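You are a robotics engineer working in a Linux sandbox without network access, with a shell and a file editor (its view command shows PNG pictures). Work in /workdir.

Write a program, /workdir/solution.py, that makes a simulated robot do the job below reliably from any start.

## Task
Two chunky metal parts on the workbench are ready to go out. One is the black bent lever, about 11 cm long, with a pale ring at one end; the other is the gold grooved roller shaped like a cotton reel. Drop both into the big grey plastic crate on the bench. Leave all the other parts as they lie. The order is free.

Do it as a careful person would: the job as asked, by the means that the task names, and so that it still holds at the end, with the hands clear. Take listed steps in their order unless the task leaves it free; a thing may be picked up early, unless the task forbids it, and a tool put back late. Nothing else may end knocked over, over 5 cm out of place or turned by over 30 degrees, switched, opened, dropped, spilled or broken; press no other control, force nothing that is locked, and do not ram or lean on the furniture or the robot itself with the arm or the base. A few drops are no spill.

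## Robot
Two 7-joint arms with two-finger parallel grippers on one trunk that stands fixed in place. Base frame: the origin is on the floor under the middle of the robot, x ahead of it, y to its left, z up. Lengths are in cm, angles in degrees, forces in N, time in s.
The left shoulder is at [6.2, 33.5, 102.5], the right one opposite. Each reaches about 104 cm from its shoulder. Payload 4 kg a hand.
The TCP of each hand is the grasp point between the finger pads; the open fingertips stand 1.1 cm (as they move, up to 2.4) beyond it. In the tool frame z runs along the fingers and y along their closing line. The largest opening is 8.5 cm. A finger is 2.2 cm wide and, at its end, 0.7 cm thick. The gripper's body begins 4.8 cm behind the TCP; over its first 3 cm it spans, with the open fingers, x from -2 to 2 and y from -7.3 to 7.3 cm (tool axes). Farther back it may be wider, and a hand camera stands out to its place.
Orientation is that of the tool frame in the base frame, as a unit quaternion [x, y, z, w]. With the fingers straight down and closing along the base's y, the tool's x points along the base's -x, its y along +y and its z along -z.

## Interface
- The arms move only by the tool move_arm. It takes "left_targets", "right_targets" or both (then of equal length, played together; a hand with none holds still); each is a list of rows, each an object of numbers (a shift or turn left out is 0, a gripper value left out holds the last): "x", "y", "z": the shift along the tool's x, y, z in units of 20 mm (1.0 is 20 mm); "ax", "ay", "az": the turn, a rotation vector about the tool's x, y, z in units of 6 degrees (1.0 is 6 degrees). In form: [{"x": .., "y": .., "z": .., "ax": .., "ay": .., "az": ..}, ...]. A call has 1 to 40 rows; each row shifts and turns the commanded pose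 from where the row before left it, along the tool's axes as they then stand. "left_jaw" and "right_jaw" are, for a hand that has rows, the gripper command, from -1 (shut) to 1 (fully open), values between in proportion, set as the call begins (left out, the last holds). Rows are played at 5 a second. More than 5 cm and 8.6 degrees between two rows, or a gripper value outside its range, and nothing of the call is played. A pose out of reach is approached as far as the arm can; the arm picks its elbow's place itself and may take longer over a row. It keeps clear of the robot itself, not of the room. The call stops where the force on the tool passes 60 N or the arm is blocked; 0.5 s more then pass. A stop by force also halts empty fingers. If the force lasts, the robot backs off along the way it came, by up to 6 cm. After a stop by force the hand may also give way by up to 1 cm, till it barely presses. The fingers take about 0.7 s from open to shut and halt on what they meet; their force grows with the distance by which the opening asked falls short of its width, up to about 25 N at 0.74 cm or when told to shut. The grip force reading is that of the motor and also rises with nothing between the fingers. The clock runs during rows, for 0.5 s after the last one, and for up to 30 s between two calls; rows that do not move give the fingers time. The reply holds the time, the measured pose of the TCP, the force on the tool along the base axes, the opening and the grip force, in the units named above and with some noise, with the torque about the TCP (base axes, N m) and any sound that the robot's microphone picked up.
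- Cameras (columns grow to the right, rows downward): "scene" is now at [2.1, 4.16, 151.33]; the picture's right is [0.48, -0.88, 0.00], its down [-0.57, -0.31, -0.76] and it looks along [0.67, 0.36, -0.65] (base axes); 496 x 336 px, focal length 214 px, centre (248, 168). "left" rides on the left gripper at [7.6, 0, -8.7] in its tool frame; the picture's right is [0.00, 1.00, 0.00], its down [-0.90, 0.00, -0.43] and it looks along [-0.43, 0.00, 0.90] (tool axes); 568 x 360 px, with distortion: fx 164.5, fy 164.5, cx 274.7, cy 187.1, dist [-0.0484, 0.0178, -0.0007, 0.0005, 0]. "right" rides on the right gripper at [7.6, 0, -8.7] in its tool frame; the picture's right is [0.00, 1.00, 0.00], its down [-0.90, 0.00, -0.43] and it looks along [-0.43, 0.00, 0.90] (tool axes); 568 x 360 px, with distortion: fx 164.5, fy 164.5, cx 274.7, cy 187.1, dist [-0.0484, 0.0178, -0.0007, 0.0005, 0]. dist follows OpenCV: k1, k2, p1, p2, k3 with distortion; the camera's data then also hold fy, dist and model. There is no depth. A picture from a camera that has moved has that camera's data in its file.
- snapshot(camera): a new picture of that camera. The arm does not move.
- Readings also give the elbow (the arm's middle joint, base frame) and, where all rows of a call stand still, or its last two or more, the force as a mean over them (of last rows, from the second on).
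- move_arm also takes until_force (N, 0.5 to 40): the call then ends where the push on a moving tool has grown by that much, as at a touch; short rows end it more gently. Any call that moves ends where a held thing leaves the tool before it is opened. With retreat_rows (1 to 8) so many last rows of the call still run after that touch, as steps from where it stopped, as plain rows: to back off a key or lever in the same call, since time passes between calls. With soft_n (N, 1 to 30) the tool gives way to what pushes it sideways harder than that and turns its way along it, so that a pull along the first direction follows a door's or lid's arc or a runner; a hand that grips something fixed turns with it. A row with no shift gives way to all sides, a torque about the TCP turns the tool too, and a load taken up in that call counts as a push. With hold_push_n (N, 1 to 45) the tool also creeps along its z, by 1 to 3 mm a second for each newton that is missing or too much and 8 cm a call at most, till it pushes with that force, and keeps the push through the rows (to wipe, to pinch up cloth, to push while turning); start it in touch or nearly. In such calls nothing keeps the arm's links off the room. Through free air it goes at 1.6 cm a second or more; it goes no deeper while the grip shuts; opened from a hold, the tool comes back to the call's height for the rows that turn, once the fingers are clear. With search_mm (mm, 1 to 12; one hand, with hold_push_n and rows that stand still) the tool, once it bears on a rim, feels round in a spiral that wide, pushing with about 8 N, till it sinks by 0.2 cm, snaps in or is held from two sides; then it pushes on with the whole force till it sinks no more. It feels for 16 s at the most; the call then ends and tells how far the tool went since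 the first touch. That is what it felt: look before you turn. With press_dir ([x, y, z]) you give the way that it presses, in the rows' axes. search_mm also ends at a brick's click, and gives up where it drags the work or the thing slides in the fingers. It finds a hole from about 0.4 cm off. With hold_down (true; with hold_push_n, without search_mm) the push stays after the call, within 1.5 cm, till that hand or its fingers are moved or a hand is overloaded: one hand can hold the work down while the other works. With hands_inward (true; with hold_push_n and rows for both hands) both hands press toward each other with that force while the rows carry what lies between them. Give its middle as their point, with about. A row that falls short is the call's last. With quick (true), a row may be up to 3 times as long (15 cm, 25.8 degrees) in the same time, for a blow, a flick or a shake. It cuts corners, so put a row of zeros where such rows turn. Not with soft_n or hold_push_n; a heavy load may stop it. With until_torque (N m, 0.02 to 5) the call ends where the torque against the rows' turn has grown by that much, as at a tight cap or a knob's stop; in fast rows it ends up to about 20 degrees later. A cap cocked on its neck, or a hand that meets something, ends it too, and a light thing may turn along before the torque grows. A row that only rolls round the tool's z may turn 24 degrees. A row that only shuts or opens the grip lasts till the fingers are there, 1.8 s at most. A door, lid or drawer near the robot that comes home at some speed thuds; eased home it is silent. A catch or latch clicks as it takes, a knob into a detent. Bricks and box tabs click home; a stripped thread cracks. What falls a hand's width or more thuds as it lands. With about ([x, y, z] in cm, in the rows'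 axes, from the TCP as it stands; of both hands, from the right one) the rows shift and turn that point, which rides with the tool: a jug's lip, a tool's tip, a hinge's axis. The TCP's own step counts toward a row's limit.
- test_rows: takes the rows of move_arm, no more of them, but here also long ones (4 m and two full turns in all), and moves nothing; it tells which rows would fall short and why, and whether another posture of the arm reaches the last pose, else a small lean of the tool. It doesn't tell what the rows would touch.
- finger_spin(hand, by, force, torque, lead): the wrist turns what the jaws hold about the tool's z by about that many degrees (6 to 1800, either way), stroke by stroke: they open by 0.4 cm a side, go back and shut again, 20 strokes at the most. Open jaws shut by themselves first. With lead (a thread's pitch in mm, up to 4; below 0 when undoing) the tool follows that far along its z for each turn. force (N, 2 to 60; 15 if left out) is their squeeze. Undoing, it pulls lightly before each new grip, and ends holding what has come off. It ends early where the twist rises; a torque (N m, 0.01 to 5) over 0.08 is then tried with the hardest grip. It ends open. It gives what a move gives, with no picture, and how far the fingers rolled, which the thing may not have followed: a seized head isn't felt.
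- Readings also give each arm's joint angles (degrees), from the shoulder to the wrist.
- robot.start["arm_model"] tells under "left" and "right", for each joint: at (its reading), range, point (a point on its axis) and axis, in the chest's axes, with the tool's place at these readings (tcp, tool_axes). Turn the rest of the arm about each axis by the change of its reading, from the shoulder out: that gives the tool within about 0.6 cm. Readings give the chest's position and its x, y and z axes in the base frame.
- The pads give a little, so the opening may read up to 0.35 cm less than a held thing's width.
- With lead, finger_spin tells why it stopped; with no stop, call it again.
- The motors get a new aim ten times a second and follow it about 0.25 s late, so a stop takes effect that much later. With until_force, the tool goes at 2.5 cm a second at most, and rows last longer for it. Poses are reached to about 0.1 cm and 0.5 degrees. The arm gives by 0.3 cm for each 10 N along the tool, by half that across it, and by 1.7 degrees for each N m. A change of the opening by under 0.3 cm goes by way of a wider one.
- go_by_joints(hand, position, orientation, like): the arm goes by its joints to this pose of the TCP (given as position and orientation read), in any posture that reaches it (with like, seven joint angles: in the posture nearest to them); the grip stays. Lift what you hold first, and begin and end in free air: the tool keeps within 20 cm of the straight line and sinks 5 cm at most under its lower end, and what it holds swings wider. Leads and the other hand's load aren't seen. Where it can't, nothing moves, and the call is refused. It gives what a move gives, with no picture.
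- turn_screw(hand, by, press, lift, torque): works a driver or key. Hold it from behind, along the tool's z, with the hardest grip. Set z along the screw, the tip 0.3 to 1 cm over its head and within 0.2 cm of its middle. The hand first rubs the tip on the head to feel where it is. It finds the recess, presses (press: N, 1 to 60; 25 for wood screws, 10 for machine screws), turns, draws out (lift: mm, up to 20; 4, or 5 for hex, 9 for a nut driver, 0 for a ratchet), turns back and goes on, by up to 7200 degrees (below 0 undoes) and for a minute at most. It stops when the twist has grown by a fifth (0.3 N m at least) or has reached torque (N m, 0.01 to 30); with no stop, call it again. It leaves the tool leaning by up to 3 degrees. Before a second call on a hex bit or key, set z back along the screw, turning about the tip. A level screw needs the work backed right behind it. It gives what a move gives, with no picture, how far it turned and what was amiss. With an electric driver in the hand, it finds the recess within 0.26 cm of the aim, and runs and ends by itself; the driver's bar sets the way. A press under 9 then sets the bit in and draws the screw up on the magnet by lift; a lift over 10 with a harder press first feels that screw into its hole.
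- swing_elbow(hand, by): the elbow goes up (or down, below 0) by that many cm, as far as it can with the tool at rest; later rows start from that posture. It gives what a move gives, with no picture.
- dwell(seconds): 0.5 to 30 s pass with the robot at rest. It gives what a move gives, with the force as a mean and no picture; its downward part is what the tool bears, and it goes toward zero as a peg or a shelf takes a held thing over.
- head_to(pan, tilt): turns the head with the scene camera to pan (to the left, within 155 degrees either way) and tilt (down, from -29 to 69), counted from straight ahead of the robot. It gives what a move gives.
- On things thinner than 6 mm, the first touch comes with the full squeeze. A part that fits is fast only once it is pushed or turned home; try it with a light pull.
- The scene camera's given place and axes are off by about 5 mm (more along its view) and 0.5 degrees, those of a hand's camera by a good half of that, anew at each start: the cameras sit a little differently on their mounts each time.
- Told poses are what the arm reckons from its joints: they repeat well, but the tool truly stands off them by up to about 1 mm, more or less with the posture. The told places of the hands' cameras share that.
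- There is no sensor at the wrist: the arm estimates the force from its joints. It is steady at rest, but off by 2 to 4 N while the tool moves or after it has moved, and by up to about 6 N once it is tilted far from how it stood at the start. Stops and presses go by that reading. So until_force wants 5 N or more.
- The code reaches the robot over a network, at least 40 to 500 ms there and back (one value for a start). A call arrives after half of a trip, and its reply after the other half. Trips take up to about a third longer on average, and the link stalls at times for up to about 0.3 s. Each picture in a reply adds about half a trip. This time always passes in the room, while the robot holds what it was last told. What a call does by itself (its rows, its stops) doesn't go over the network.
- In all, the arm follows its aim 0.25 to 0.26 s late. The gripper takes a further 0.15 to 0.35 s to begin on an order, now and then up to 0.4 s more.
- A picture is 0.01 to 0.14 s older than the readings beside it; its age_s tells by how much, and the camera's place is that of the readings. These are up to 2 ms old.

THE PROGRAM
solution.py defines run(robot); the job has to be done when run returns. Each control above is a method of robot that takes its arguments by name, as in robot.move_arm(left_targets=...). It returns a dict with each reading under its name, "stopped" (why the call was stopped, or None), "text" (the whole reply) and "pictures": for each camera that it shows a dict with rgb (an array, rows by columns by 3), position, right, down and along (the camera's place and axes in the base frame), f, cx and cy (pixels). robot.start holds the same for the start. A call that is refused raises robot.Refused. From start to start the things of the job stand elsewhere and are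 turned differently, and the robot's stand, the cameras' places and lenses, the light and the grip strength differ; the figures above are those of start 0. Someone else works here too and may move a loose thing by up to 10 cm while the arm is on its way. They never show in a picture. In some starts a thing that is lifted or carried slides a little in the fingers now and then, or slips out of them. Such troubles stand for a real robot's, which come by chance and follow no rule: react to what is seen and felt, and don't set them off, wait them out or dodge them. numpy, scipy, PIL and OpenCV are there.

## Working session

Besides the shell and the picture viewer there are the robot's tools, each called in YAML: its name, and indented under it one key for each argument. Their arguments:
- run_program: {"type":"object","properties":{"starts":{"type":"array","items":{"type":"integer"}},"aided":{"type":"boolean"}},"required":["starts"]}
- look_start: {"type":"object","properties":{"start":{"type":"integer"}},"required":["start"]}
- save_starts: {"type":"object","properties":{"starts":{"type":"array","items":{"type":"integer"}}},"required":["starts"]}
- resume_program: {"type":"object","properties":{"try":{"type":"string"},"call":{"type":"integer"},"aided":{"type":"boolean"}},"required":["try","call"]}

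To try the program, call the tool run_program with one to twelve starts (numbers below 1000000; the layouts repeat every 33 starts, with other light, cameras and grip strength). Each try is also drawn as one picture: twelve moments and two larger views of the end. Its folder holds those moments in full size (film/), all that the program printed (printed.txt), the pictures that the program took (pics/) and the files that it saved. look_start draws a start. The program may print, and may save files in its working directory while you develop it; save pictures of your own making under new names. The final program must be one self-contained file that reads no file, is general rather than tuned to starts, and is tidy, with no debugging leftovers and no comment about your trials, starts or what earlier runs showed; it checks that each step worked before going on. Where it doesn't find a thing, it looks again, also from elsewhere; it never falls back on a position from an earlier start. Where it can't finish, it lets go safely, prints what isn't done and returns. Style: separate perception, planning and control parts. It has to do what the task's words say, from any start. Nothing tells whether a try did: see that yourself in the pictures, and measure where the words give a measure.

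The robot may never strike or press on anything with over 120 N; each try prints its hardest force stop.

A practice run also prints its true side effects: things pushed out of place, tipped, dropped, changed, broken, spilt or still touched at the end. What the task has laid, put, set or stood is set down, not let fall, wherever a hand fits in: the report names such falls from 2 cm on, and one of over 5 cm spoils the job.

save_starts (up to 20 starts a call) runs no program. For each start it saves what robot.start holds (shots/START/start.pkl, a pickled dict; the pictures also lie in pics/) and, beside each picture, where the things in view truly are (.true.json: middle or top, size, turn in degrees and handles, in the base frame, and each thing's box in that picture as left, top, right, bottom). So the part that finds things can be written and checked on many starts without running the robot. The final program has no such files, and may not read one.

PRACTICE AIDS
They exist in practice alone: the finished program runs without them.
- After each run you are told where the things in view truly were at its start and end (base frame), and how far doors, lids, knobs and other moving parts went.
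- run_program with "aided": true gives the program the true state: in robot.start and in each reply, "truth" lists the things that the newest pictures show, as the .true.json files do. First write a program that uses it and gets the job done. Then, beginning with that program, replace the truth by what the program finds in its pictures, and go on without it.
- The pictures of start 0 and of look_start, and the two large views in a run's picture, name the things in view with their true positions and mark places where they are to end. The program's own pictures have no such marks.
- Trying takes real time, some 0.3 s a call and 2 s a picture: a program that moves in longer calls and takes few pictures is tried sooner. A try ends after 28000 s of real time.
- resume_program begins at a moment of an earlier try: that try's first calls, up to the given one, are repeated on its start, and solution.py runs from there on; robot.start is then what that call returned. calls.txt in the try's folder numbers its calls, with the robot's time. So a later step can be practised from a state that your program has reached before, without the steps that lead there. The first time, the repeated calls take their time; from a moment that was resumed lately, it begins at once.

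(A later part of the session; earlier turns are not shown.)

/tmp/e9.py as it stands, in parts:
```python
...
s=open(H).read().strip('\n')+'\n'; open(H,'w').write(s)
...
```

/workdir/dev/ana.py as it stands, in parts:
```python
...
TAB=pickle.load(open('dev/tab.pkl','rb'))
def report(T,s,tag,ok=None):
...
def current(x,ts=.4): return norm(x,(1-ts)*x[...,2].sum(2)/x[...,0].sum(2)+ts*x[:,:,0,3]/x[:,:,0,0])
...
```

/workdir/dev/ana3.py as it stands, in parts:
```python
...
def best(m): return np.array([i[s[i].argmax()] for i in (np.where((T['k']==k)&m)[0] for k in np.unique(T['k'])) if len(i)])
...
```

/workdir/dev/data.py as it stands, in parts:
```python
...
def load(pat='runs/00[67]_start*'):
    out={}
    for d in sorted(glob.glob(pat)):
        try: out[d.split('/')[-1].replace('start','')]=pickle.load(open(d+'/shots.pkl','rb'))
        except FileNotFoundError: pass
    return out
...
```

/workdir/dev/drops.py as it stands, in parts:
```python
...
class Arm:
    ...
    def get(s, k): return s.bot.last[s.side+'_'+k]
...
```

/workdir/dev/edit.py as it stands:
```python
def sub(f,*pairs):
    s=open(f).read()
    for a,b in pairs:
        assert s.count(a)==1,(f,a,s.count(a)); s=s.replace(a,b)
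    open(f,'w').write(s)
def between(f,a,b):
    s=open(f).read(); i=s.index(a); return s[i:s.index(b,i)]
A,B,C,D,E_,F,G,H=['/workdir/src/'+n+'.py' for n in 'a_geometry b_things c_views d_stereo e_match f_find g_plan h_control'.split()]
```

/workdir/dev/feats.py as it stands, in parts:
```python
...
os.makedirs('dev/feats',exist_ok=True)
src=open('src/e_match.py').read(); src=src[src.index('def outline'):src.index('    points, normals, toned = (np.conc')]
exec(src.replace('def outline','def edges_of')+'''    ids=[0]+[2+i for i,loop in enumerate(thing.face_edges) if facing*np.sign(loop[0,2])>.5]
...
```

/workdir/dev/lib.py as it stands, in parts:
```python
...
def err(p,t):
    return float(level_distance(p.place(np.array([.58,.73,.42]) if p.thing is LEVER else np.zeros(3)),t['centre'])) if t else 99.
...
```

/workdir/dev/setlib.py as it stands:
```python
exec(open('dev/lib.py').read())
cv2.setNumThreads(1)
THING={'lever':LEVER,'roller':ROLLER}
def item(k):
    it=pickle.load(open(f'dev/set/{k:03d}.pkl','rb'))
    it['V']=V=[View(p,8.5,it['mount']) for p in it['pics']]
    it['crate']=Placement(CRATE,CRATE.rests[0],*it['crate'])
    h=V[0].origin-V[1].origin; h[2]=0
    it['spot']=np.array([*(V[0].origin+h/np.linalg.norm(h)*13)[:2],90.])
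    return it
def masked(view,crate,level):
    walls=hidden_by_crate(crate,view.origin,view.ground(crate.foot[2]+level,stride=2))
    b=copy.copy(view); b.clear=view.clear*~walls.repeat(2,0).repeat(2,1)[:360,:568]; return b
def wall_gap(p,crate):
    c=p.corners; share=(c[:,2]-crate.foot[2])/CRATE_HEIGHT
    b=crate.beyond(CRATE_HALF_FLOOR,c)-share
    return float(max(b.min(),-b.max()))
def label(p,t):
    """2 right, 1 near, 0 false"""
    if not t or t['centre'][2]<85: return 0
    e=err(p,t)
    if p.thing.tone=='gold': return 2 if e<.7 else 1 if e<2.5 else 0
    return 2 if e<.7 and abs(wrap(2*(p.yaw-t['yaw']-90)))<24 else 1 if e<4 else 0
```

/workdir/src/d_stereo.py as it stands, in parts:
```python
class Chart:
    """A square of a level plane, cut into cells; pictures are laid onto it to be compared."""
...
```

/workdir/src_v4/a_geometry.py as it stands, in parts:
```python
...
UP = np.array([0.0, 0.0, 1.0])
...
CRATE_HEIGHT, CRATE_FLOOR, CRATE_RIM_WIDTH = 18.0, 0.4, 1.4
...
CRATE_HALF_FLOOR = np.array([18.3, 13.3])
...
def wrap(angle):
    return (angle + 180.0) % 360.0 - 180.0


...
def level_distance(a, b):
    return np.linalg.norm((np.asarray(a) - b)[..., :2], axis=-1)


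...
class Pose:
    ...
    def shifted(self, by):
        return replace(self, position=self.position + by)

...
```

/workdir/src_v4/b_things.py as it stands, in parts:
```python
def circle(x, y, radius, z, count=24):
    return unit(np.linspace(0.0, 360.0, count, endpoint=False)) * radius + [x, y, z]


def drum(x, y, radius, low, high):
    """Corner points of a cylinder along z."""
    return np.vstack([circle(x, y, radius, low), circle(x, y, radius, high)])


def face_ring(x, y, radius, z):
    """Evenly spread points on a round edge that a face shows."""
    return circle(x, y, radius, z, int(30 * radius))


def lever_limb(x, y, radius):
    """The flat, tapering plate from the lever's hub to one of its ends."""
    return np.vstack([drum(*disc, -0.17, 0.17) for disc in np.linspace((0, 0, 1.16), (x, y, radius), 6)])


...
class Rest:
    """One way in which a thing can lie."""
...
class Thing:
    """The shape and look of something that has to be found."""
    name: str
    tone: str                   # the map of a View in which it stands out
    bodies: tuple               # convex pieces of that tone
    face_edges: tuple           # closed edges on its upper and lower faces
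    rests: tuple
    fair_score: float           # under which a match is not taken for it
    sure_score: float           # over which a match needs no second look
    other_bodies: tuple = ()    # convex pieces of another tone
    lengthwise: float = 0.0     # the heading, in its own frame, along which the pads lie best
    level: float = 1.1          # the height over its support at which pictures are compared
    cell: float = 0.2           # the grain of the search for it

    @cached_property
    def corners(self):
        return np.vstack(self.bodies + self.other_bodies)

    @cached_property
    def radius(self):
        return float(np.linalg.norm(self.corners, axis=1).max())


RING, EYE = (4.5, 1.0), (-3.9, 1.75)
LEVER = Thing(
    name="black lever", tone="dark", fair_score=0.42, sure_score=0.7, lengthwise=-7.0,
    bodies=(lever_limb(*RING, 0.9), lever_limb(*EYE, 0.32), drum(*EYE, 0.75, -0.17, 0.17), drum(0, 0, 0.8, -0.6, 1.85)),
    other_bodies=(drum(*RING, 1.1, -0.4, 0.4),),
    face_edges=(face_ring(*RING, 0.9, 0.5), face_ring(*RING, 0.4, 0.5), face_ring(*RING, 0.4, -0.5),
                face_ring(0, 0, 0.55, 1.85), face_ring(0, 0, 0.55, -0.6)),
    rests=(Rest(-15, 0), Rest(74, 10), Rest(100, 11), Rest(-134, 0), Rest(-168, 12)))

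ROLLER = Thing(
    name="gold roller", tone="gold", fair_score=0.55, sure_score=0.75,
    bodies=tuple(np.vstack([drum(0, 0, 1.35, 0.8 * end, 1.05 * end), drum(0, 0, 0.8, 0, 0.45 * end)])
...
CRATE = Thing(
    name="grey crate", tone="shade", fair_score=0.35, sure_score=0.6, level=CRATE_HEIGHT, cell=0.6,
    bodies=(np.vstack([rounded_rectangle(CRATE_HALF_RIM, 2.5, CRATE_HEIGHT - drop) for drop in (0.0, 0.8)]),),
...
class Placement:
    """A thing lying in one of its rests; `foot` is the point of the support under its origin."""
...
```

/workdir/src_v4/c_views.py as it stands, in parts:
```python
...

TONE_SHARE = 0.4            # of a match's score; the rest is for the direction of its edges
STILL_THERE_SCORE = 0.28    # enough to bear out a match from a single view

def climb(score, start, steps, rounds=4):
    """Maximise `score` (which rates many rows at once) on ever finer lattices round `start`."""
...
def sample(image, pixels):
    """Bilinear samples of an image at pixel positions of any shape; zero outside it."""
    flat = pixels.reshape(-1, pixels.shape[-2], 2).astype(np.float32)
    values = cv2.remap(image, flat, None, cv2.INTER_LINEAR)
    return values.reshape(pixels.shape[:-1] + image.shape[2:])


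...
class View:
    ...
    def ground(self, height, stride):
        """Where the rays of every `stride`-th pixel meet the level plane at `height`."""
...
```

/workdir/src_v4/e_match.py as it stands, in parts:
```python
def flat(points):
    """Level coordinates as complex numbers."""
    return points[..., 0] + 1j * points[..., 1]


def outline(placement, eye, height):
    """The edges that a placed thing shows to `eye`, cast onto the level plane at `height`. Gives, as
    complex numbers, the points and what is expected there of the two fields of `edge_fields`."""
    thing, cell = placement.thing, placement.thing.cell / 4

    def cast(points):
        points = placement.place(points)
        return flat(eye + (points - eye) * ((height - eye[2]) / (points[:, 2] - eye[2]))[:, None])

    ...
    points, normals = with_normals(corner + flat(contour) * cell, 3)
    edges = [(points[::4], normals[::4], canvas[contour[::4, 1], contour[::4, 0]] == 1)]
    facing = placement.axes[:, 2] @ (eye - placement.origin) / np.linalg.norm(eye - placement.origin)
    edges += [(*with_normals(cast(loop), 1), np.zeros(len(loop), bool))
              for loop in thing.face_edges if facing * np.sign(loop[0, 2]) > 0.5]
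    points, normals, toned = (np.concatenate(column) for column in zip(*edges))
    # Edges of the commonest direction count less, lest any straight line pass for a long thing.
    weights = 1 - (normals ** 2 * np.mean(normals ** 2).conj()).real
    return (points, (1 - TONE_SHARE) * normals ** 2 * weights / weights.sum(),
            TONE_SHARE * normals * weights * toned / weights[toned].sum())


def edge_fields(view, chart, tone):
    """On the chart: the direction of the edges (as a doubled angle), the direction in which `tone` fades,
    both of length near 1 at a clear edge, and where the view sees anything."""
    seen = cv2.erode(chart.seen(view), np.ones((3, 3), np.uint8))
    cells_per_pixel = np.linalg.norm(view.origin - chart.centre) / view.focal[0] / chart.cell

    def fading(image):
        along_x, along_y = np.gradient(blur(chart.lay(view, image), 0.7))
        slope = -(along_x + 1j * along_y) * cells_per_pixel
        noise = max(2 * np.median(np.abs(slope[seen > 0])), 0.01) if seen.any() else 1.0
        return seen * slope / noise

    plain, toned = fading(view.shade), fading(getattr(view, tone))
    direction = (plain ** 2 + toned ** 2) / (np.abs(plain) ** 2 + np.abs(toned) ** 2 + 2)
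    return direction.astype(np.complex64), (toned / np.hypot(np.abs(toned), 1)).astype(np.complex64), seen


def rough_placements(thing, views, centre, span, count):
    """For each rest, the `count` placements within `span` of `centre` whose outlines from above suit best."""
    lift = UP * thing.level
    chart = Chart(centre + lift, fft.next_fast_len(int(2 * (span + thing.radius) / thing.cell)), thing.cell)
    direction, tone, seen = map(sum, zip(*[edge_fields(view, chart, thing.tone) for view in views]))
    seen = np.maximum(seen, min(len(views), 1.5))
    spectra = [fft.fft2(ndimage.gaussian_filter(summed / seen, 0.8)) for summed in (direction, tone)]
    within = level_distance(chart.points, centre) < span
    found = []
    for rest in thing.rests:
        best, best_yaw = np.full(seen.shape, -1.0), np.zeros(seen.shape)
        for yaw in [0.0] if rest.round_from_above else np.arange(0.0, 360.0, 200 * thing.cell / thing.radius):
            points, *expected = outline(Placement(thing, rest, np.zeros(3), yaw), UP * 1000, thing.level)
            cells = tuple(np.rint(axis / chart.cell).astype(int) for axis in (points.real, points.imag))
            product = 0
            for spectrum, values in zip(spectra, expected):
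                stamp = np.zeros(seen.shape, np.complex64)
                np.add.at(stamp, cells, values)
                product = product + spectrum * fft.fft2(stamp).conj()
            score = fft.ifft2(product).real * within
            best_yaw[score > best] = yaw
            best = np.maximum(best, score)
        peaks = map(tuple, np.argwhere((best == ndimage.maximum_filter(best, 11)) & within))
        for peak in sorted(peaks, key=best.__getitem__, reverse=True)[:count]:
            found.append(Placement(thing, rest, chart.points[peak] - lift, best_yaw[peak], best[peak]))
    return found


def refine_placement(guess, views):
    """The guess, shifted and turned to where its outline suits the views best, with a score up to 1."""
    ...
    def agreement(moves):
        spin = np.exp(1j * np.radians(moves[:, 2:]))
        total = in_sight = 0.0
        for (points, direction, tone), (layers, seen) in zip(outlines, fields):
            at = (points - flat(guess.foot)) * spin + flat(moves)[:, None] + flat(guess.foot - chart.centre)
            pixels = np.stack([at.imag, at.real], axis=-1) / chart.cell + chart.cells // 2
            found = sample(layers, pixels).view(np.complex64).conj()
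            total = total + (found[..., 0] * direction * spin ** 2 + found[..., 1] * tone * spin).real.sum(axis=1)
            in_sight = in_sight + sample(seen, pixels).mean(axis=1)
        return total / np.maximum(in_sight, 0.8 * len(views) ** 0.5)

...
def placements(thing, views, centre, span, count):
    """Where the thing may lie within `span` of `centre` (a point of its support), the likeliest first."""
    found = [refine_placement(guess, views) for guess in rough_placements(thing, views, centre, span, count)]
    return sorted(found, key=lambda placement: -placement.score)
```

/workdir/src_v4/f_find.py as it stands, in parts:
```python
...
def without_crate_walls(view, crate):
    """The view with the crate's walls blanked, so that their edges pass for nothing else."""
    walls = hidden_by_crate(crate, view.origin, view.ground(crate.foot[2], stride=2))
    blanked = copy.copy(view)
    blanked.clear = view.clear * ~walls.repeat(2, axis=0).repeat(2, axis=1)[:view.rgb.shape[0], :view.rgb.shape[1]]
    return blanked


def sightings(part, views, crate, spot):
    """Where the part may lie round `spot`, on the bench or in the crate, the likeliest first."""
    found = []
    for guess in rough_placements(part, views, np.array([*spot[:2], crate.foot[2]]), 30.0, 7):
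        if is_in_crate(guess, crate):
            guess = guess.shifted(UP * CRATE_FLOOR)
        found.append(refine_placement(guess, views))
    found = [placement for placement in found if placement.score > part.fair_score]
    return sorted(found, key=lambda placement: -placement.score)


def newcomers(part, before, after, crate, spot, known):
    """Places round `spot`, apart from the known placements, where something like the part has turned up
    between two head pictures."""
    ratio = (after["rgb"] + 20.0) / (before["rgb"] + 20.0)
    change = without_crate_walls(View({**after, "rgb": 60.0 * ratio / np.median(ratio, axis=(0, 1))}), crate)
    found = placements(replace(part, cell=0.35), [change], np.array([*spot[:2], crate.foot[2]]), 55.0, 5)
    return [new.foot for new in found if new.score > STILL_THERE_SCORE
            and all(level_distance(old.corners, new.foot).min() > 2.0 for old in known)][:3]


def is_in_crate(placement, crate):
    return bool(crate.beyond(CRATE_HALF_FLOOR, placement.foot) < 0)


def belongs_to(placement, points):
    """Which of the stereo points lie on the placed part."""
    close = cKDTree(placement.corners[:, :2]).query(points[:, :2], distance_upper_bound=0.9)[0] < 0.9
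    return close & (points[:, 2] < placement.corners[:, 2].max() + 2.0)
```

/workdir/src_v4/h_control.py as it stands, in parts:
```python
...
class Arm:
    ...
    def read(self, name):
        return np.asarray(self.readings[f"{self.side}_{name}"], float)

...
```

View /workdir/pics/low.png

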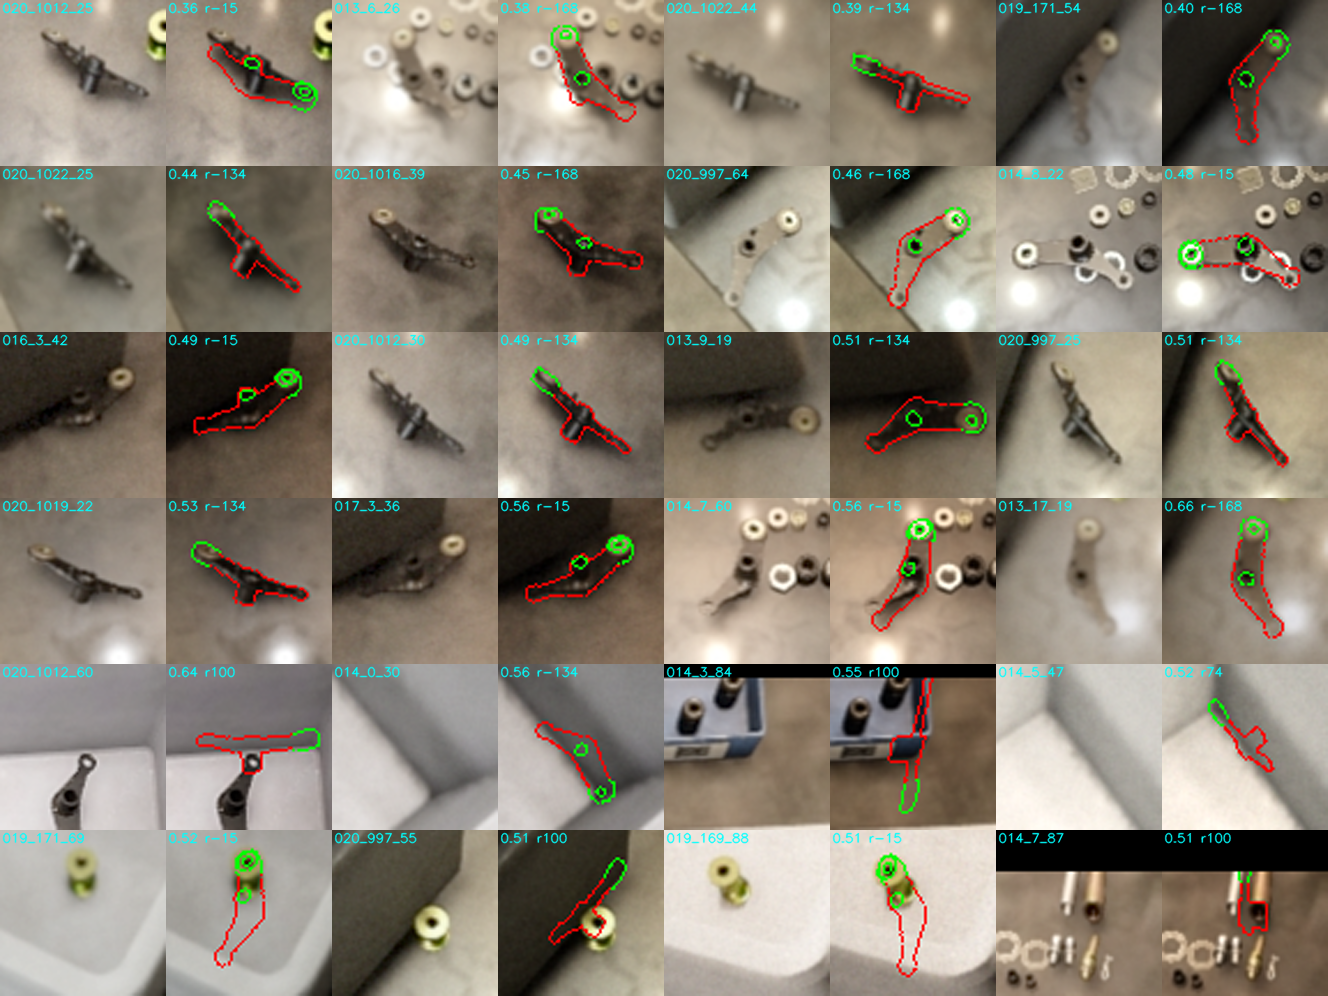

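```bash
cd /workdir && cat > dev/ana4.py <<'E'
exec(open('dev/setlib.py').read())
exec(open('dev/ana2.py').read().split("\nif __name__")[0])
T=TAB['lever']; s=current(T['X'][:,1],.1)
G={}
for k in range(454):
    nm,lab,_=pickle.load(open(f'dev/feats/{k:03d}.pkl','rb')); t=lab.get('lever')
    if t and t.get('tilt',15)!=15 and t['centre'][2]>85:
        i=np.where((T['k']==k)&(T['lab']>0)&(T['off']<18))[0]
        if len(i): j=i[s[i].argmax()]; G.setdefault((t.get('tilt'),t['centre'][2],nm.rsplit('_',1)[0],t['yaw']),[]).append(f"{k}:r{LEVER.rests[T['rest'][j]].roll}/{s[j]:.2f}{'' if T['lab'][j]==2 else '!'}")
for g in sorted(G): print(g,*G[g][:6])
E
python dev/ana4.py
```

```text
(9, 91.6, '014_start7', -110.0) 154:r-15/0.60 155:r-15/0.56
(9, 91.6, '014_start8', -73.0) 164:r-15/0.56 165:r-15/0.48
(9, 91.6, '014_start8', -72.0) 166:r-15/0.53 167:r-15/0.50 168:r-15/0.55 169:r-15/0.48
(74, 91.8, '020_start1019', 35.0) 413:r74/0.42! 414:r74/0.52! 415:r74/0.54! 416:r100/0.36! 417:r74/0.45! 419:r74/0.53!
(102, 91.7, '013_start0', 124.0) 23:r100/0.50! 24:r100/0.38!
(102, 91.7, '013_start4', -125.0) 40:r100/0.77!
(102, 91.7, '013_start4', 159.0) 38:r100/0.76!
(102, 91.7, '014_start7', 120.0) 143:r100/0.56! 144:r100/0.50! 147:r100/0.68! 148:r100/0.44! 149:r100/0.69! 150:r100/0.46!
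(102, 91.7, '020_start1011', 162.0) 327:r100/0.75! 328:r100/0.84! 329:r100/0.49! 331:r100/0.78! 332:r100/0.63! 333:r100/0.87!
(102, 91.7, '020_start1016', 5.0) 380:r100/0.60! 381:r100/0.48! 382:r100/0.50! 383:r100/0.60! 386:r100/0.54!
(102, 91.7, '020_start1018', 106.0) 396:r100/0.52!
(102, 91.7, '020_start1018', 153.0) 397:r100/0.45! 398:r100/0.78! 399:r-134/0.33! 401:r100/0.61! 402:r100/0.44! 403:r100/0.72!
(102, 92.1, '013_start0', -171.0) 25:r100/0.86!
(102, 92.1, '013_start4', -150.0) 41:r100/0.83! 50:r-168/0.14! 58:r-168/0.17! 59:r100/0.89!
(102, 92.1, '014_start8', -2.0) 170:r100/0.56! 172:r-168/0.15! 173:r-134/0.48! 174:r-134/0.52!
(102, 92.1, '020_start1013', -169.0) 369:r100/0.86! 370:r100/0.85! 371:r100/0.90!
(137, 91.1, '013_start9', 90.0) 75:r-134/0.51
(137, 91.1, '014_start0', 116.0) 82:r-134/0.75
(137, 91.1, '020_start1012', 154.0) 343:r-134/0.73 344:r-134/0.76 345:r100/0.37! 346:r-134/0.49 347:r-134/0.60
(137, 91.1, '020_start1019', -128.0) 406:r-134/0.67 407:r-134/0.53 408:r-134/0.67
(137, 91.1, '020_start1019', -126.0) 410:r-134/0.66 411:r-134/0.59 412:r-134/0.73
(137, 91.1, '020_start1022', -163.0) 425:r-134/0.55 426:r-134/0.47 427:r-134/0.44 429:r-134/0.51
(137, 91.1, '020_start1022', 163.0) 430:r-134/0.52 431:r-134/0.62 432:r-15/0.39! 434:r-134/0.67 435:r-134/0.75 436:r-134/0.63
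(137, 91.1, '020_start1022', 171.0) 437:r-134/0.75
(137, 91.1, '020_start997', 137.0) 439:r-134/0.74 440:r-134/0.69 441:r-134/0.51 443:r-134/0.61 444:r-134/0.65 445:r-134/0.72
(137, 91.5, '013_start17', 170.0) 32:r-134/0.75 35:r-134/0.79
(137, 91.5, '013_start9', 144.0) 76:r-134/0.81 79:r-134/0.72
(137, 91.5, '014_start0', 143.0) 83:r-134/0.71 87:r-134/0.74 89:r-134/0.81 91:r-134/0.80 94:r-134/0.72 95:r-134/0.82
(137, 91.5, '020_start1019', -38.0) 420:r-134/0.81 421:r-134/0.82 422:r-134/0.86
(158, 91.3, '020_start1016', 121.0) 373:r-168/0.75 374:r-168/0.61 375:r-168/0.54 377:r-168/0.63 378:r-168/0.79 379:r-168/0.45
(160, 91.7, '013_start6', 143.0) 70:r-168/0.85
(160, 91.7, '013_start6', 144.0) 66:r-168/0.80
(163, 91.3, '013_start17', 130.0) 31:r-168/0.66
(163, 91.3, '020_start997', 98.0) 446:r-168/0.53 447:r-168/0.46 448:r-168/0.61 449:r-168/0.55 450:r-168/0.61 451:r-15/0.40!
(163, 91.3, '020_start997', 111.0) 453:r-15/0.44!
(164, 91.4, '013_start6', 135.0) 62:r-168/0.46 63:r-168/0.54 64:r-168/0.38 65:r-168/0.53
```

```bash
cd /workdir && cat > dev/fitlever.py <<'E'
exec(open('dev/setlib.py').read())
exec(open('dev/ana2.py').read().split("\nif __name__")[0])
T=TAB['lever']; s=current(T['X'][:,1],.1); TONE_SHARE=.1
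groups={1:[413,414,415,417,419],2:[23,40,38,143,144,147,148,327,328,329,332,380,381,382,396,397,401,402,25,369],3:[75,82,343,346,347,406,407,411,425,426,427,430,439,441,443,32,87,420],4:[373,374,375,377,379,70,66,31,446,447,448,449]}
r0=[k for k in np.unique(T['k'][(T['lab']==2)&(T['rest']==0)&(T['off']<16)])]; groups[0]=r0[::7]
SM=[]
for r,ks in groups.items():
    for k in ks:
        i=np.where((T['k']==k)&(T['lab']>0)&(T['rest']==r))[0]; j=i[s[i].argmax()]; it=item(k)
        p=Placement(LEVER,LEVER.rests[r],T['foot'][j],T['yaw'][j])
        if r in(1,2): print(r,k,'err %.2f'%err(p,it['lab']['lever']),round(wrap(p.yaw-it['lab']['lever']['yaw'])),end='; ')
        ch=Chart(p.foot+UP*1.1,170,.1); F=[]
        for v in it['V']:
            d,t,seen=edge_fields(masked(v,it['crate'],2.5),ch,'dark'); F.append((v.origin,np.dstack([d,t]).view(np.float32),seen))
        SM.append([r,p.foot,p.yaw,ch,F])
pickle.dump([(r,f,y,ch.centre,F) for r,f,y,ch,F in SM],open('dev/leverfit.pkl','wb'))
E
python dev/fitlever.py
cat > dev/fitlever2.py <<'E'
exec(open('dev/setlib.py').read())
TONE_SHARE=.1
src=open('src/e_match.py').read(); exec(src[src.index('def outline'):src.index('def edge_fields')].replace('> 0.5]','> FACING]'))
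SM=[list(x) for x in pickle.load(open('dev/leverfit.pkl','rb'))]
P=dict(plate=.17,eyeh=.17,eyer=.75,neck=.32,root=1.16,armr=.9,hubr=.8,hubhi=1.85,stubr=.8,stublo=.6,ringr=1.1,ringh=.4,ballr=.9,ballh=.5,hole=.4,bore=.55,rx=4.5,ry=1.,ex=-3.9,ey=1.75,facing=.5,
 r0=-15,p0=0,r1=74,p1=10,r2=100,p2=11,r3=-134,p3=0,r4=-168,p4=12)
def make(P):
    global FACING; FACING=P['facing']; R=(P['rx'],P['ry']);E=(P['ex'],P['ey'])
    limb=lambda x,y,r:np.vstack([drum(*d,-P['plate'],P['plate']) for d in np.linspace((0,0,P['root']),(x,y,r),2)])
    return replace(LEVER,bodies=(limb(*R,P['armr']),limb(*E,P['neck']),drum(*E,P['eyer'],-P['eyeh'],P['eyeh']),drum(0,0,P['hubr'],0,P['hubhi']),drum(0,0,P['stubr'],-P['stublo'],0)),
      other_bodies=(drum(*R,P['ringr'],-P['ringh'],P['ringh']),),
      face_edges=(circle(*R,P['ballr'],P['ballh'],27),circle(*R,P['hole'],P['ballh'],12),circle(*R,P['hole'],-P['ballh'],12),circle(0,0,P['bore'],P['hubhi'],16),circle(0,0,P['bore'],-P['stublo'],16)),
      rests=tuple(Rest(P[f'r{i}'],P[f'p{i}']) for i in range(5)))
def fit(th,m):
    r,foot,yaw,c,F=m; g=Placement(th,th.rests[r],foot,yaw); O=[outline(g,o,c[2]) for o,_,_ in F]
    def ag(mv):
        spin=np.exp(1j*np.radians(mv[:,2:])); tot=vis=0
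        for (pt,d,t),(_,L,seen) in zip(O,F):
            at=(pt-flat(foot))*spin+flat(mv)[:,None]+flat(foot-c); px=np.stack([at.imag,at.real],-1)/.1+85
            f=sample(L,px).view(np.complex64).conj(); tot=tot+(f[...,0]*d*spin**2+f[...,1]*t*spin).real.sum(1); vis=vis+sample(seen,px).mean(1)
        return tot/np.maximum(vis,1.4)
    return climb(ag,[0,0,0],[.08,.08,.8],2)
def ev(P,only=None,keep=False):
    th=make(P); out=[]
    for m in SM:
        if only is not None and m[0]!=only: continue
        mv,s=fit(th,m); out.append(s)
        if keep: m[1]=m[1]+[mv[0],mv[1],0]; m[2]+=mv[2]
    return np.array(out)
R=np.array([m[0] for m in SM])
for rnd in range(5):
    s=ev(P,keep=True); print(rnd,[(i,s[R==i].mean().round(3),s[R==i].min().round(2)) for i in range(5)],flush=True)
    if rnd==4: break
    for key in P:
        only=int(key[1]) if key[1].isdigit() else None; st=(3 if rnd<2 else 1.5) if only is not None else (.1 if rnd<2 else .05); b=ev(P,only).mean()
        for d in (st,-st):
            Q={**P,key:round(P[key]+d,2)}; x=ev(Q,only).mean()
            if x>b+3e-4: P=Q; ev(P,only,True); break
    print(P,flush=True)
E
OMP_NUM_THREADS=1 timeout 570 python dev/fitlever2.py | sed 's/np.float64//g'
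```

```text
1 413 err 0.35 130; 1 414 err 0.19 130; 1 415 err 0.25 127; 1 417 err 0.31 129; 1 419 err 0.04 127; 2 23 err 0.23 -135; 2 40 err 0.13 -134; 2 38 err 0.13 -134; 2 143 err 0.13 -135; 2 144 err 0.09 -135; 2 147 err 0.20 -132; 2 148 err 0.22 -136; 2 327 err 0.16 -134; 2 328 err 0.06 -134; 2 329 err 0.25 -137; 2 332 err 0.11 -134; 2 380 err 0.09 -133; 2 381 err 0.14 -135; 2 382 err 0.03 -135; 2 396 err 0.16 -135; 2 397 err 0.25 -135; 2 401 err 0.29 -133; 2 402 err 0.20 -136; 2 25 err 0.33 -135; 2 369 err 0.17 -135; 0 [(0, (0.675), (0.32)), (1, (0.489), (0.42)), (2, (0.612), (0.43)), (3, (0.605), (0.44)), (4, (0.615), (0.44))]
{'plate': 0.17, 'eyeh': 0.17, 'eyer': 0.75, 'neck': 0.42, 'root': 1.16, 'armr': 0.9, 'hubr': 0.8, 'hubhi': 1.75, 'stubr': 0.8, 'stublo': 0.6, 'ringr': 1.2, 'ringh': 0.3, 'ballr': 0.9, 'ballh': 0.4, 'hole': 0.3, 'bore': 0.45, 'rx': 4.5, 'ry': 1.0, 'ex': -3.9, 'ey': 1.75, 'facing': 0.6, 'r0': -15, 'p0': 0, 'r1': 77, 'p1': 10, 'r2': 103, 'p2': 11, 'r3': -134, 'p3': 0, 'r4': -165, 'p4': 12}
1 [(0, (0.676), (0.33)), (1, (0.506), (0.42)), (2, (0.64), (0.44)), (3, (0.653), (0.42)), (4, (0.657), (0.48))]
{'plate': 0.17, 'eyeh': 0.17, 'eyer': 0.75, 'neck': 0.42, 'root': 1.16, 'armr': 0.9, 'hubr': 0.8, 'hubhi': 1.65, 'stubr': 0.9, 'stublo': 0.6, 'ringr': 1.2, 'ringh': 0.3, 'ballr': 0.9, 'ballh': 0.4, 'hole': 0.3, 'bore': 0.45, 'rx': 4.5, 'ry': 1.0, 'ex': -3.9, 'ey': 1.75, 'facing': 0.7, 'r0': -15, 'p0': 0, 'r1': 77, 'p1': 10, 'r2': 100, 'p2': 11, 'r3': -137, 'p3': 0, 'r4': -162, 'p4': 12}
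2 [(0, (0.666), (0.33)), (1, (0.505), (0.42)), (2, (0.641), (0.44)), (3, (0.687), (0.45)), (4, (0.664), (0.48))]
{'plate': 0.17, 'eyeh': 0.17, 'eyer': 0.75, 'neck': 0.42, 'root': 1.21, 'armr': 0.9, 'hubr': 0.85, 'hubhi': 1.65, 'stubr': 0.9, 'stublo': 0.65, 'ringr': 1.2, 'ringh': 0.3, 'ballr': 0.9, 'ballh': 0.4, 'hole': 0.3, 'bore': 0.4, 'rx': 4.5, 'ry': 1.0, 'ex': -3.9, 'ey': 1.75, 'facing': 0.7, 'r0': -13.5, 'p0': 0, 'r1': 75.5, 'p1': 11.5, 'r2': 101.5, 'p2': 12.5, 'r3': -137, 'p3': 0, 'r4': -162, 'p4': 12}
3 [(0, (0.67), (0.35)), (1, (0.498), (0.37)), (2, (0.646), (0.48)), (3, (0.691), (0.45)), (4, (0.667), (0.47))]
{'plate': 0.17, 'eyeh': 0.17, 'eyer': 0.8, 'neck': 0.42, 'root': 1.21, 'armr': 0.9, 'hubr': 0.85, 'hubhi': 1.65, 'stubr': 0.85, 'stublo': 0.65, 'ringr': 1.2, 'ringh': 0.3, 'ballr': 0.9, 'ballh': 0.4, 'hole': 0.3, 'bore': 0.4, 'rx': 4.5, 'ry': 1.0, 'ex': -3.9, 'ey': 1.75, 'facing': 0.7, 'r0': -13.5, 'p0': 0, 'r1': 75.5, 'p1': 10.0, 'r2': 101.5, 'p2': 12.5, 'r3': -138.5, 'p3': 0, 'r4': -162, 'p4': 12}
4 [(0, (0.67), (0.34)), (1, (0.496), (0.39)), (2, (0.649), (0.48)), (3, (0.694), (0.46)), (4, (0.668), (0.49))]
```

```bash
cd /workdir && python - <<'E'
exec(open('dev/edit.py').read())
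sub(B,(between(B,'LEVER = Thing(','ROLLER = Thing('),'''LEVER = Thing(
    name="black lever", tone="dark", tone_share=0.1, fair_score=0.44, sure_score=0.66, lengthwise=-7.0,
    bodies=(lever_limb(*RING, 0.9), lever_limb(*EYE, 0.4), drum(*EYE, 0.78, -0.17, 0.17), drum(0, 0, 0.85, -0.6, 1.7)),
    other_bodies=(drum(*RING, 1.2, -0.3, 0.3),),
    face_edges=(face_ring(*RING, 0.9, 0.4), face_ring(*RING, 0.35, 0.4), face_ring(*RING, 0.35, -0.4),
                face_ring(0, 0, 0.45, 1.7), face_ring(0, 0, 0.45, -0.6)),
    rests=(Rest(-15, 0), Rest(74, 10), Rest(102, 12), Rest(-137, 0), Rest(-163, 12)))

'''),
 ('tone="gold", fair_score=0.55, sure_score=0.75','tone="gold", tone_share=0.2, fair_score=0.5, sure_score=0.7'),
 ('tone="shade", fair_score=0.35, sure_score=0.6,','tone="shade", tone_share=0.4, fair_score=0.35, sure_score=0.6,'),
 ('(0, 0, 1.16)','(0, 0, 1.2)'),
 ('''    bodies: tuple               # convex pieces of that tone''','''    tone_share: float           # of a match's score; the rest is for the direction of its edges
    bodies: tuple               # convex pieces of that tone'''))
sub(C,('''TONE_SHARE = 0.4            # of a match's score; the rest is for the direction of its edges
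''',''))
sub(E_,('(1 - TONE_SHARE) *','(1 - thing.tone_share) *'),('            TONE_SHARE * normals','            thing.tone_share * normals'),('> 0.5]','> 0.6]'))
E
cat > dev/ana5.py <<'E'
exec(open('dev/ana2.py').read().split("\nif __name__")[0])
for name,ts in (('lever',.1),('roller',.2)):
    T=TAB[name]; X=T['X']; s=current(X[:,1],ts); vis=(X[:,1,:,:,1].sum(2)/X[:,1,:,:,0].sum(2)).sum(1)
    m=(T['lab']==2)&(vis>2)&~T['inc']
    tr=np.array([i[s[i].argmax()] for i in (np.where((T['k']==k)&m)[0] for k in np.unique(T['k'])) if len(i)])
    d=np.hypot(*T['eye'][tr,:2].T)
    for a,b in ((0,8),(8,14),(14,19),(19,25),(25,31),(31,38),(38,50)):
        i=tr[(d>a)&(d<=b)]
        if len(i): print(name,a,b,len(i),np.percentile(s[i],[0,10,25,50,75]))
    if name=='roller':
        for i in tr[np.argsort(s[tr])][:14]: print(T['nm'][i],'%.2f'%s[i],T['eye'][i].round(),T['rest'][i],T['gap'][i].round(1))
E
python dev/ana5.py
```

```text
lever 0 8 14 [0.46 0.58 0.68 0.75 0.8 ]
lever 8 14 85 [0.38 0.5  0.6  0.67 0.79]
lever 14 19 60 [0.43 0.56 0.79 0.84 0.86]
lever 19 25 31 [0.36 0.45 0.5  0.55 0.65]
lever 25 31 2 [0.45 0.48 0.52 0.58 0.64]
lever 31 38 3 [0.27 0.29 0.3  0.34 0.46]
roller 0 8 24 [0.75 0.78 0.81 0.84 0.86]
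roller 8 14 98 [0.44 0.78 0.82 0.86 0.89]
roller 14 19 39 [0.57 0.66 0.79 0.87 0.91]
roller 19 25 22 [0.71 0.76 0.85 0.91 0.92]
roller 25 31 29 [0.75 0.83 0.86 0.89 0.91]
roller 31 38 38 [0.28 0.83 0.87 0.9  0.91]
roller 38 50 10 [0.79 0.83 0.86 0.89 0.91]
014_start1_25 0.13 [-47.  36.  38.] 1 27.5
020_start1011_19 0.28 [-31.  16.  32.] 1 37.1
019_start172_54 0.44 [-11.  -1.  38.] 0 4.6
015_start3_18 0.46 [ -6. -50.  32.] 1 21.6
019_start172_78 0.47 [-12.  -1.  38.] 0 4.6
019_start172_39 0.57 [ -3. -14.  32.] 0 4.7
013_start9_19 0.62 [-3. 16. 32.] 0 31.4
020_start1013_54 0.63 [-17.  -5.  32.] 0 4.0
019_start172_18 0.63 [ -3. -14.  32.] 0 4.7
019_start172_23 0.64 [-7. -8. 32.] 0 4.6
014_start3_49 0.66 [-34.   5.  32.] 1 30.6
019_start172_63 0.67 [ -3. -14.  32.] 0 4.7
014_start5_38 0.70 [-10.  -7.  32.] 0 6.0
019_start172_51 0.71 [-15. -11.  32.] 0 4.7
```

```bash
cd /workdir && cat > dev/ana6.py <<'E'
exec(open('dev/ana2.py').read().split("\nif __name__")[0])
for name,ts in (('lever',.1),('roller',.2)):
    T=TAB[name]; X=T['X']
    for m in (0,1):
        x=X[:,m]; per=(1-ts)*x[...,2].sum(2)/x[...,0].sum(2)+ts*x[:,:,0,3]/x[:,:,0,0]; vis=x[...,1].sum(2)/x[...,0].sum(2)
        for tag,v in (('lin',vis),('sqrt',vis**.5),('knee',np.maximum(vis,np.minimum(2*vis,.8)))):
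            report(T,per.sum(1)/np.maximum(v.sum(1),1.39),f'{name} m{m} {tag}',T['gap']>-.6)
    print('true gaps',np.sort(T['gap'][T['lab']==2])[:200:10])
E
python dev/ana6.py
```

```text
lever m0 lin                 true [0.36 0.44 0.51 0.66 0.79] false [0.41 0.47 0.5  0.55] n=197 beaten 4 wrongpose 1 under f100 30 f97 17 f80 7
lever m0 sqrt                true [0.35 0.43 0.5  0.61 0.77] false [0.39 0.45 0.47 0.51] n=197 beaten 4 wrongpose 2 under f100 20 f97 15 f80 6
lever m0 knee                true [0.36 0.39 0.48 0.62 0.77] false [0.39 0.45 0.48 0.51] n=197 beaten 5 wrongpose 1 under f100 25 f97 19 f80 8
lever m1 lin                 true [0.36 0.44 0.51 0.64 0.77] false [0.41 0.47 0.49 0.55] n=197 beaten 4 wrongpose 0 under f100 31 f97 17 f80 7
lever m1 sqrt                true [0.36 0.44 0.51 0.63 0.77] false [0.39 0.45 0.47 0.51] n=197 beaten 1 wrongpose 2 under f100 19 f97 13 f80 6
lever m1 knee                true [0.36 0.44 0.51 0.64 0.77] false [0.39 0.45 0.48 0.51] n=197 beaten 3 wrongpose 0 under f100 19 f97 14 f80 6
true gaps [-0.86 -0.46 -0.15 -0.04  0.03  0.09  0.15  0.21  0.25  0.31  0.35  0.4   0.44  0.5   0.59  0.68  0.76  0.83  0.97  1.06]
roller m0 lin                true [0.44 0.7  0.78 0.82 0.87] false [0.43 0.51 0.54 0.63] n=189 beaten 0 wrongpose 0 under f100 2 f97 2 f80 2
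roller m0 sqrt               true [0.44 0.67 0.77 0.82 0.87] false [0.42 0.49 0.53 0.58] n=189 beaten 0 wrongpose 0 under f100 2 f97 2 f80 1
roller m0 knee               true [0.44 0.68 0.78 0.82 0.87] false [0.42 0.49 0.53 0.58] n=189 beaten 0 wrongpose 0 under f100 2 f97 2 f80 1
roller m1 lin                true [0.44 0.71 0.78 0.82 0.87] false [0.44 0.52 0.55 0.63] n=189 beaten 0 wrongpose 0 under f100 3 f97 2 f80 2
roller m1 sqrt               true [0.44 0.71 0.78 0.82 0.87] false [0.42 0.49 0.53 0.58] n=189 beaten 0 wrongpose 0 under f100 2 f97 2 f80 1
roller m1 knee               true [0.44 0.71 0.78 0.82 0.87] false [0.43 0.5  0.53 0.58] n=189 beaten 0 wrongpose 0 under f100 2 f97 2 f80 1
true gaps [0.66 0.92 1.17 3.02 3.46 3.65 3.81 3.9  4.14 4.28 4.46 4.53 4.58 4.65 4.69 4.73 4.82 4.84 4.86 4.93]
```

```bash
cd /workdir && python - <<'E'
exec(open('dev/edit.py').read())
sub(E_,('in_sight = in_sight + sample(seen, pixels).mean(axis=1)','in_sight = in_sight + np.sqrt(sample(seen, pixels).mean(axis=1))  # a half-hidden match counts less'),
('''def rough_placements(thing, views, centre, span, count):
    """For each rest, the `count` placements within `span` of `centre` whose outlines from above suit best."""
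    lift = UP * thing.level
''','''def rough_placements(thing, views, centre, span, count):
    """For each rest, the `count` placements within `span` of `centre` whose outlines suit best. Over a
    wide span, the outline from straight above has to serve for all places."""
    lift, eye = UP * thing.level, views[0].origin - centre if span < 10.0 else UP * 1000.0
'''),('yaw), UP * 1000, thing.level)','yaw), eye, thing.level)'))
sub(F,('view.ground(crate.foot[2], stride=2)','view.ground(crate.foot[2] + 2.5, stride=2)'),
(between(F,'def sightings','def newcomers'),'''def sightings(part, views, crate, spot):
    """Where the part may lie round `spot`, on the bench or in the crate, the likeliest first."""
    spot = np.array([*spot[:2], crate.foot[2]])
    guesses = rough_placements(part, views, spot, 30.0, 7) + rough_placements(part, views, spot, 8.0, 2)
    found = [refine_placement(guess.shifted(UP * CRATE_FLOOR * is_in_crate(guess, crate)), views) for guess in guesses]
    found = [placement for placement in found if placement.score > part.fair_score and not is_in_wall(placement, crate)]
    return sorted(found, key=lambda placement: -placement.score)


'''),
('def belongs_to','''def is_in_wall(placement, crate):
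    beyond = crate.beyond(CRATE_HALF_FLOOR, placement.corners)
    return beyond.min() < -0.8 and beyond.max() > 0.8


def belongs_to'''))
E
cat > dev/evalset.py <<'E'
exec(open('dev/setlib.py').read())
out={}
for k in range(int(sys.argv[1]),454,2):
    it=item(k); crate=it['crate']; W=[without_crate_walls(v,crate) for v in it['V']]
    for name,t in it['lab'].items():
        part=THING[name]; pack=lambda p:(part.rests.index(p.rest),p.foot,p.yaw,p.score,err(p,t))
        loc=[]
        if t and t['centre'][2]>85:
            c=np.array([*t['centre'][:2],90.]); c[2]+=CRATE_FLOOR*(crate.beyond(CRATE_HALF_FLOOR,c)<0)
            loc=[pack(p) for p in placements(part,W,c,1.6,2)[:1]]
        out[k,name]=(it['name'],t,it['spot'],[pack(p) for p in sightings(replace(part,fair_score=.3),W,crate,it['spot']) for p in [replace(p,thing=part)]],loc)
pickle.dump(out,open(f'dev/eval{sys.argv[1]}.pkl','wb'))
E
export OMP_NUM_THREADS=1 OPENBLAS_NUM_THREADS=1; time (python dev/evalset.py 0 & python dev/evalset.py 1; wait) 2>&1 | tail
```

```text
Still running in the background as job /tmp/bash_jobs.1000/d369047f7294 (pid 6497).
```

```bash
cd /workdir && cat > dev/evalrep.py <<'E'
exec(open('dev/setlib.py').read())
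np.set_printoptions(precision=2,suppress=True)
R={**pickle.load(open('dev/eval0.pkl','rb')),**pickle.load(open('dev/eval1.pkl','rb'))}
for name,part in THING.items():
    tr=[];fa=[];miss=[];wrong=[]
    for (k,n),(nm,t,spot,S,loc) in sorted(R.items()):
        if n!=name: continue
        f=[s for s in S if s[4]>(4 if part is LEVER else 2.5)]
        if f: fa.append((f[0][3],k,nm,f[0][1].round(),part.rests[f[0][0]].roll))
        if loc and loc[0][4]<.7 and loc[0][3]>.3 and level_distance(loc[0][1],spot)<25:
            g=[s for s in S if s[4]<.7]; tr.append(g[0][3] if g else 0)
            if tr[-1]<loc[0][3]-.08: miss.append((k,nm,round(loc[0][3],2),round(tr[-1],2),round(float(level_distance(loc[0][1],spot))),part.rests[loc[0][0]].roll))
            if S and S[0][4]>.7 and S[0][3]>.46: wrong.append((k,nm,round(S[0][3],2),round(tr[-1],2),round(S[0][4],1)))
    fa.sort(key=lambda f:-f[0])
    print(name,len(tr),np.percentile(tr,[3,10,25,50]),'false',np.percentile([f[0] for f in fa],[50,75,90,97,100]))
    print(' top false',[(round(f[0],2),*f[1:]) for f in fa[:6]]); print(' missed',miss); print(' wrong top',wrong)
E
python dev/evalrep.py | sed 's/array//g; s/start//g'
```

```text
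lever 277 [0.36 0.49 0.59 0.74] false [0.39 0.42 0.44 0.47 0.53]
 top false [(0.53, 354, '020_1012_60', ([42., 16., 90.]), 102), (0.49, 331, '020_1011_33', ([ 83., -11.,  90.]), 102), (0.49, 361, '020_1013_28', ([ 71., -11.,  90.]), -15), (0.49, 102, '014_1_19', ([ 84., -21.,  90.]), 102), (0.49, 436, '020_1022_58', ([ 78., -11.,  90.]), 102), (0.48, 431, '020_1022_41', ([ 78., -11.,  90.]), 102)]
 missed [(138, '014_5_33', 0.44, 0, 21, -15), (145, '014_7_25', 0.57, 0, 20, 102), (150, '014_7_42', 0.51, 0, 1, 102), (160, '014_7_84', 0.36, 0, 23, -15), (275, '019_171_29', 0.35, 0, 6, 102), (329, '020_1011_25', 0.53, 0.38, 1, 102), (345, '020_1012_25', 0.55, 0.4, 11, -137), (346, '020_1012_30', 0.55, 0.42, 10, -137), (376, '020_1016_28', 0.49, 0, 22, -163), (416, '020_1019_55', 0.4, 0, 16, 74), (427, '020_1022_25', 0.46, 0, 10, -137)]
 wrong top []
roller 258 [0.58 0.76 0.81 0.86] false [0.43 0.46 0.5  0.53 0.59]
 top false [(0.59, 129, '014_3_72', ([81., -6., 90.]), 90), (0.56, 401, '020_1018_43', ([85., -1., 90.]), 90), (0.55, 77, '013_9_28', ([80., -2., 90.]), 90), (0.54, 132, '014_3_81', ([81., -6., 90.]), 90), (0.54, 67, '013_6_38', ([81., -7., 90.]), 90), (0.54, 171, '014_8_44', ([ 60., -69.,  90.]), 90)]
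 missed [(130, '014_3_75', 0.93, 0.76, 20, 90), (306, '019_172_51', 0.71, 0, 12, 0)]
 wrong top [(451, '020_997_61', 0.47, 0.4, 26.6)]
```

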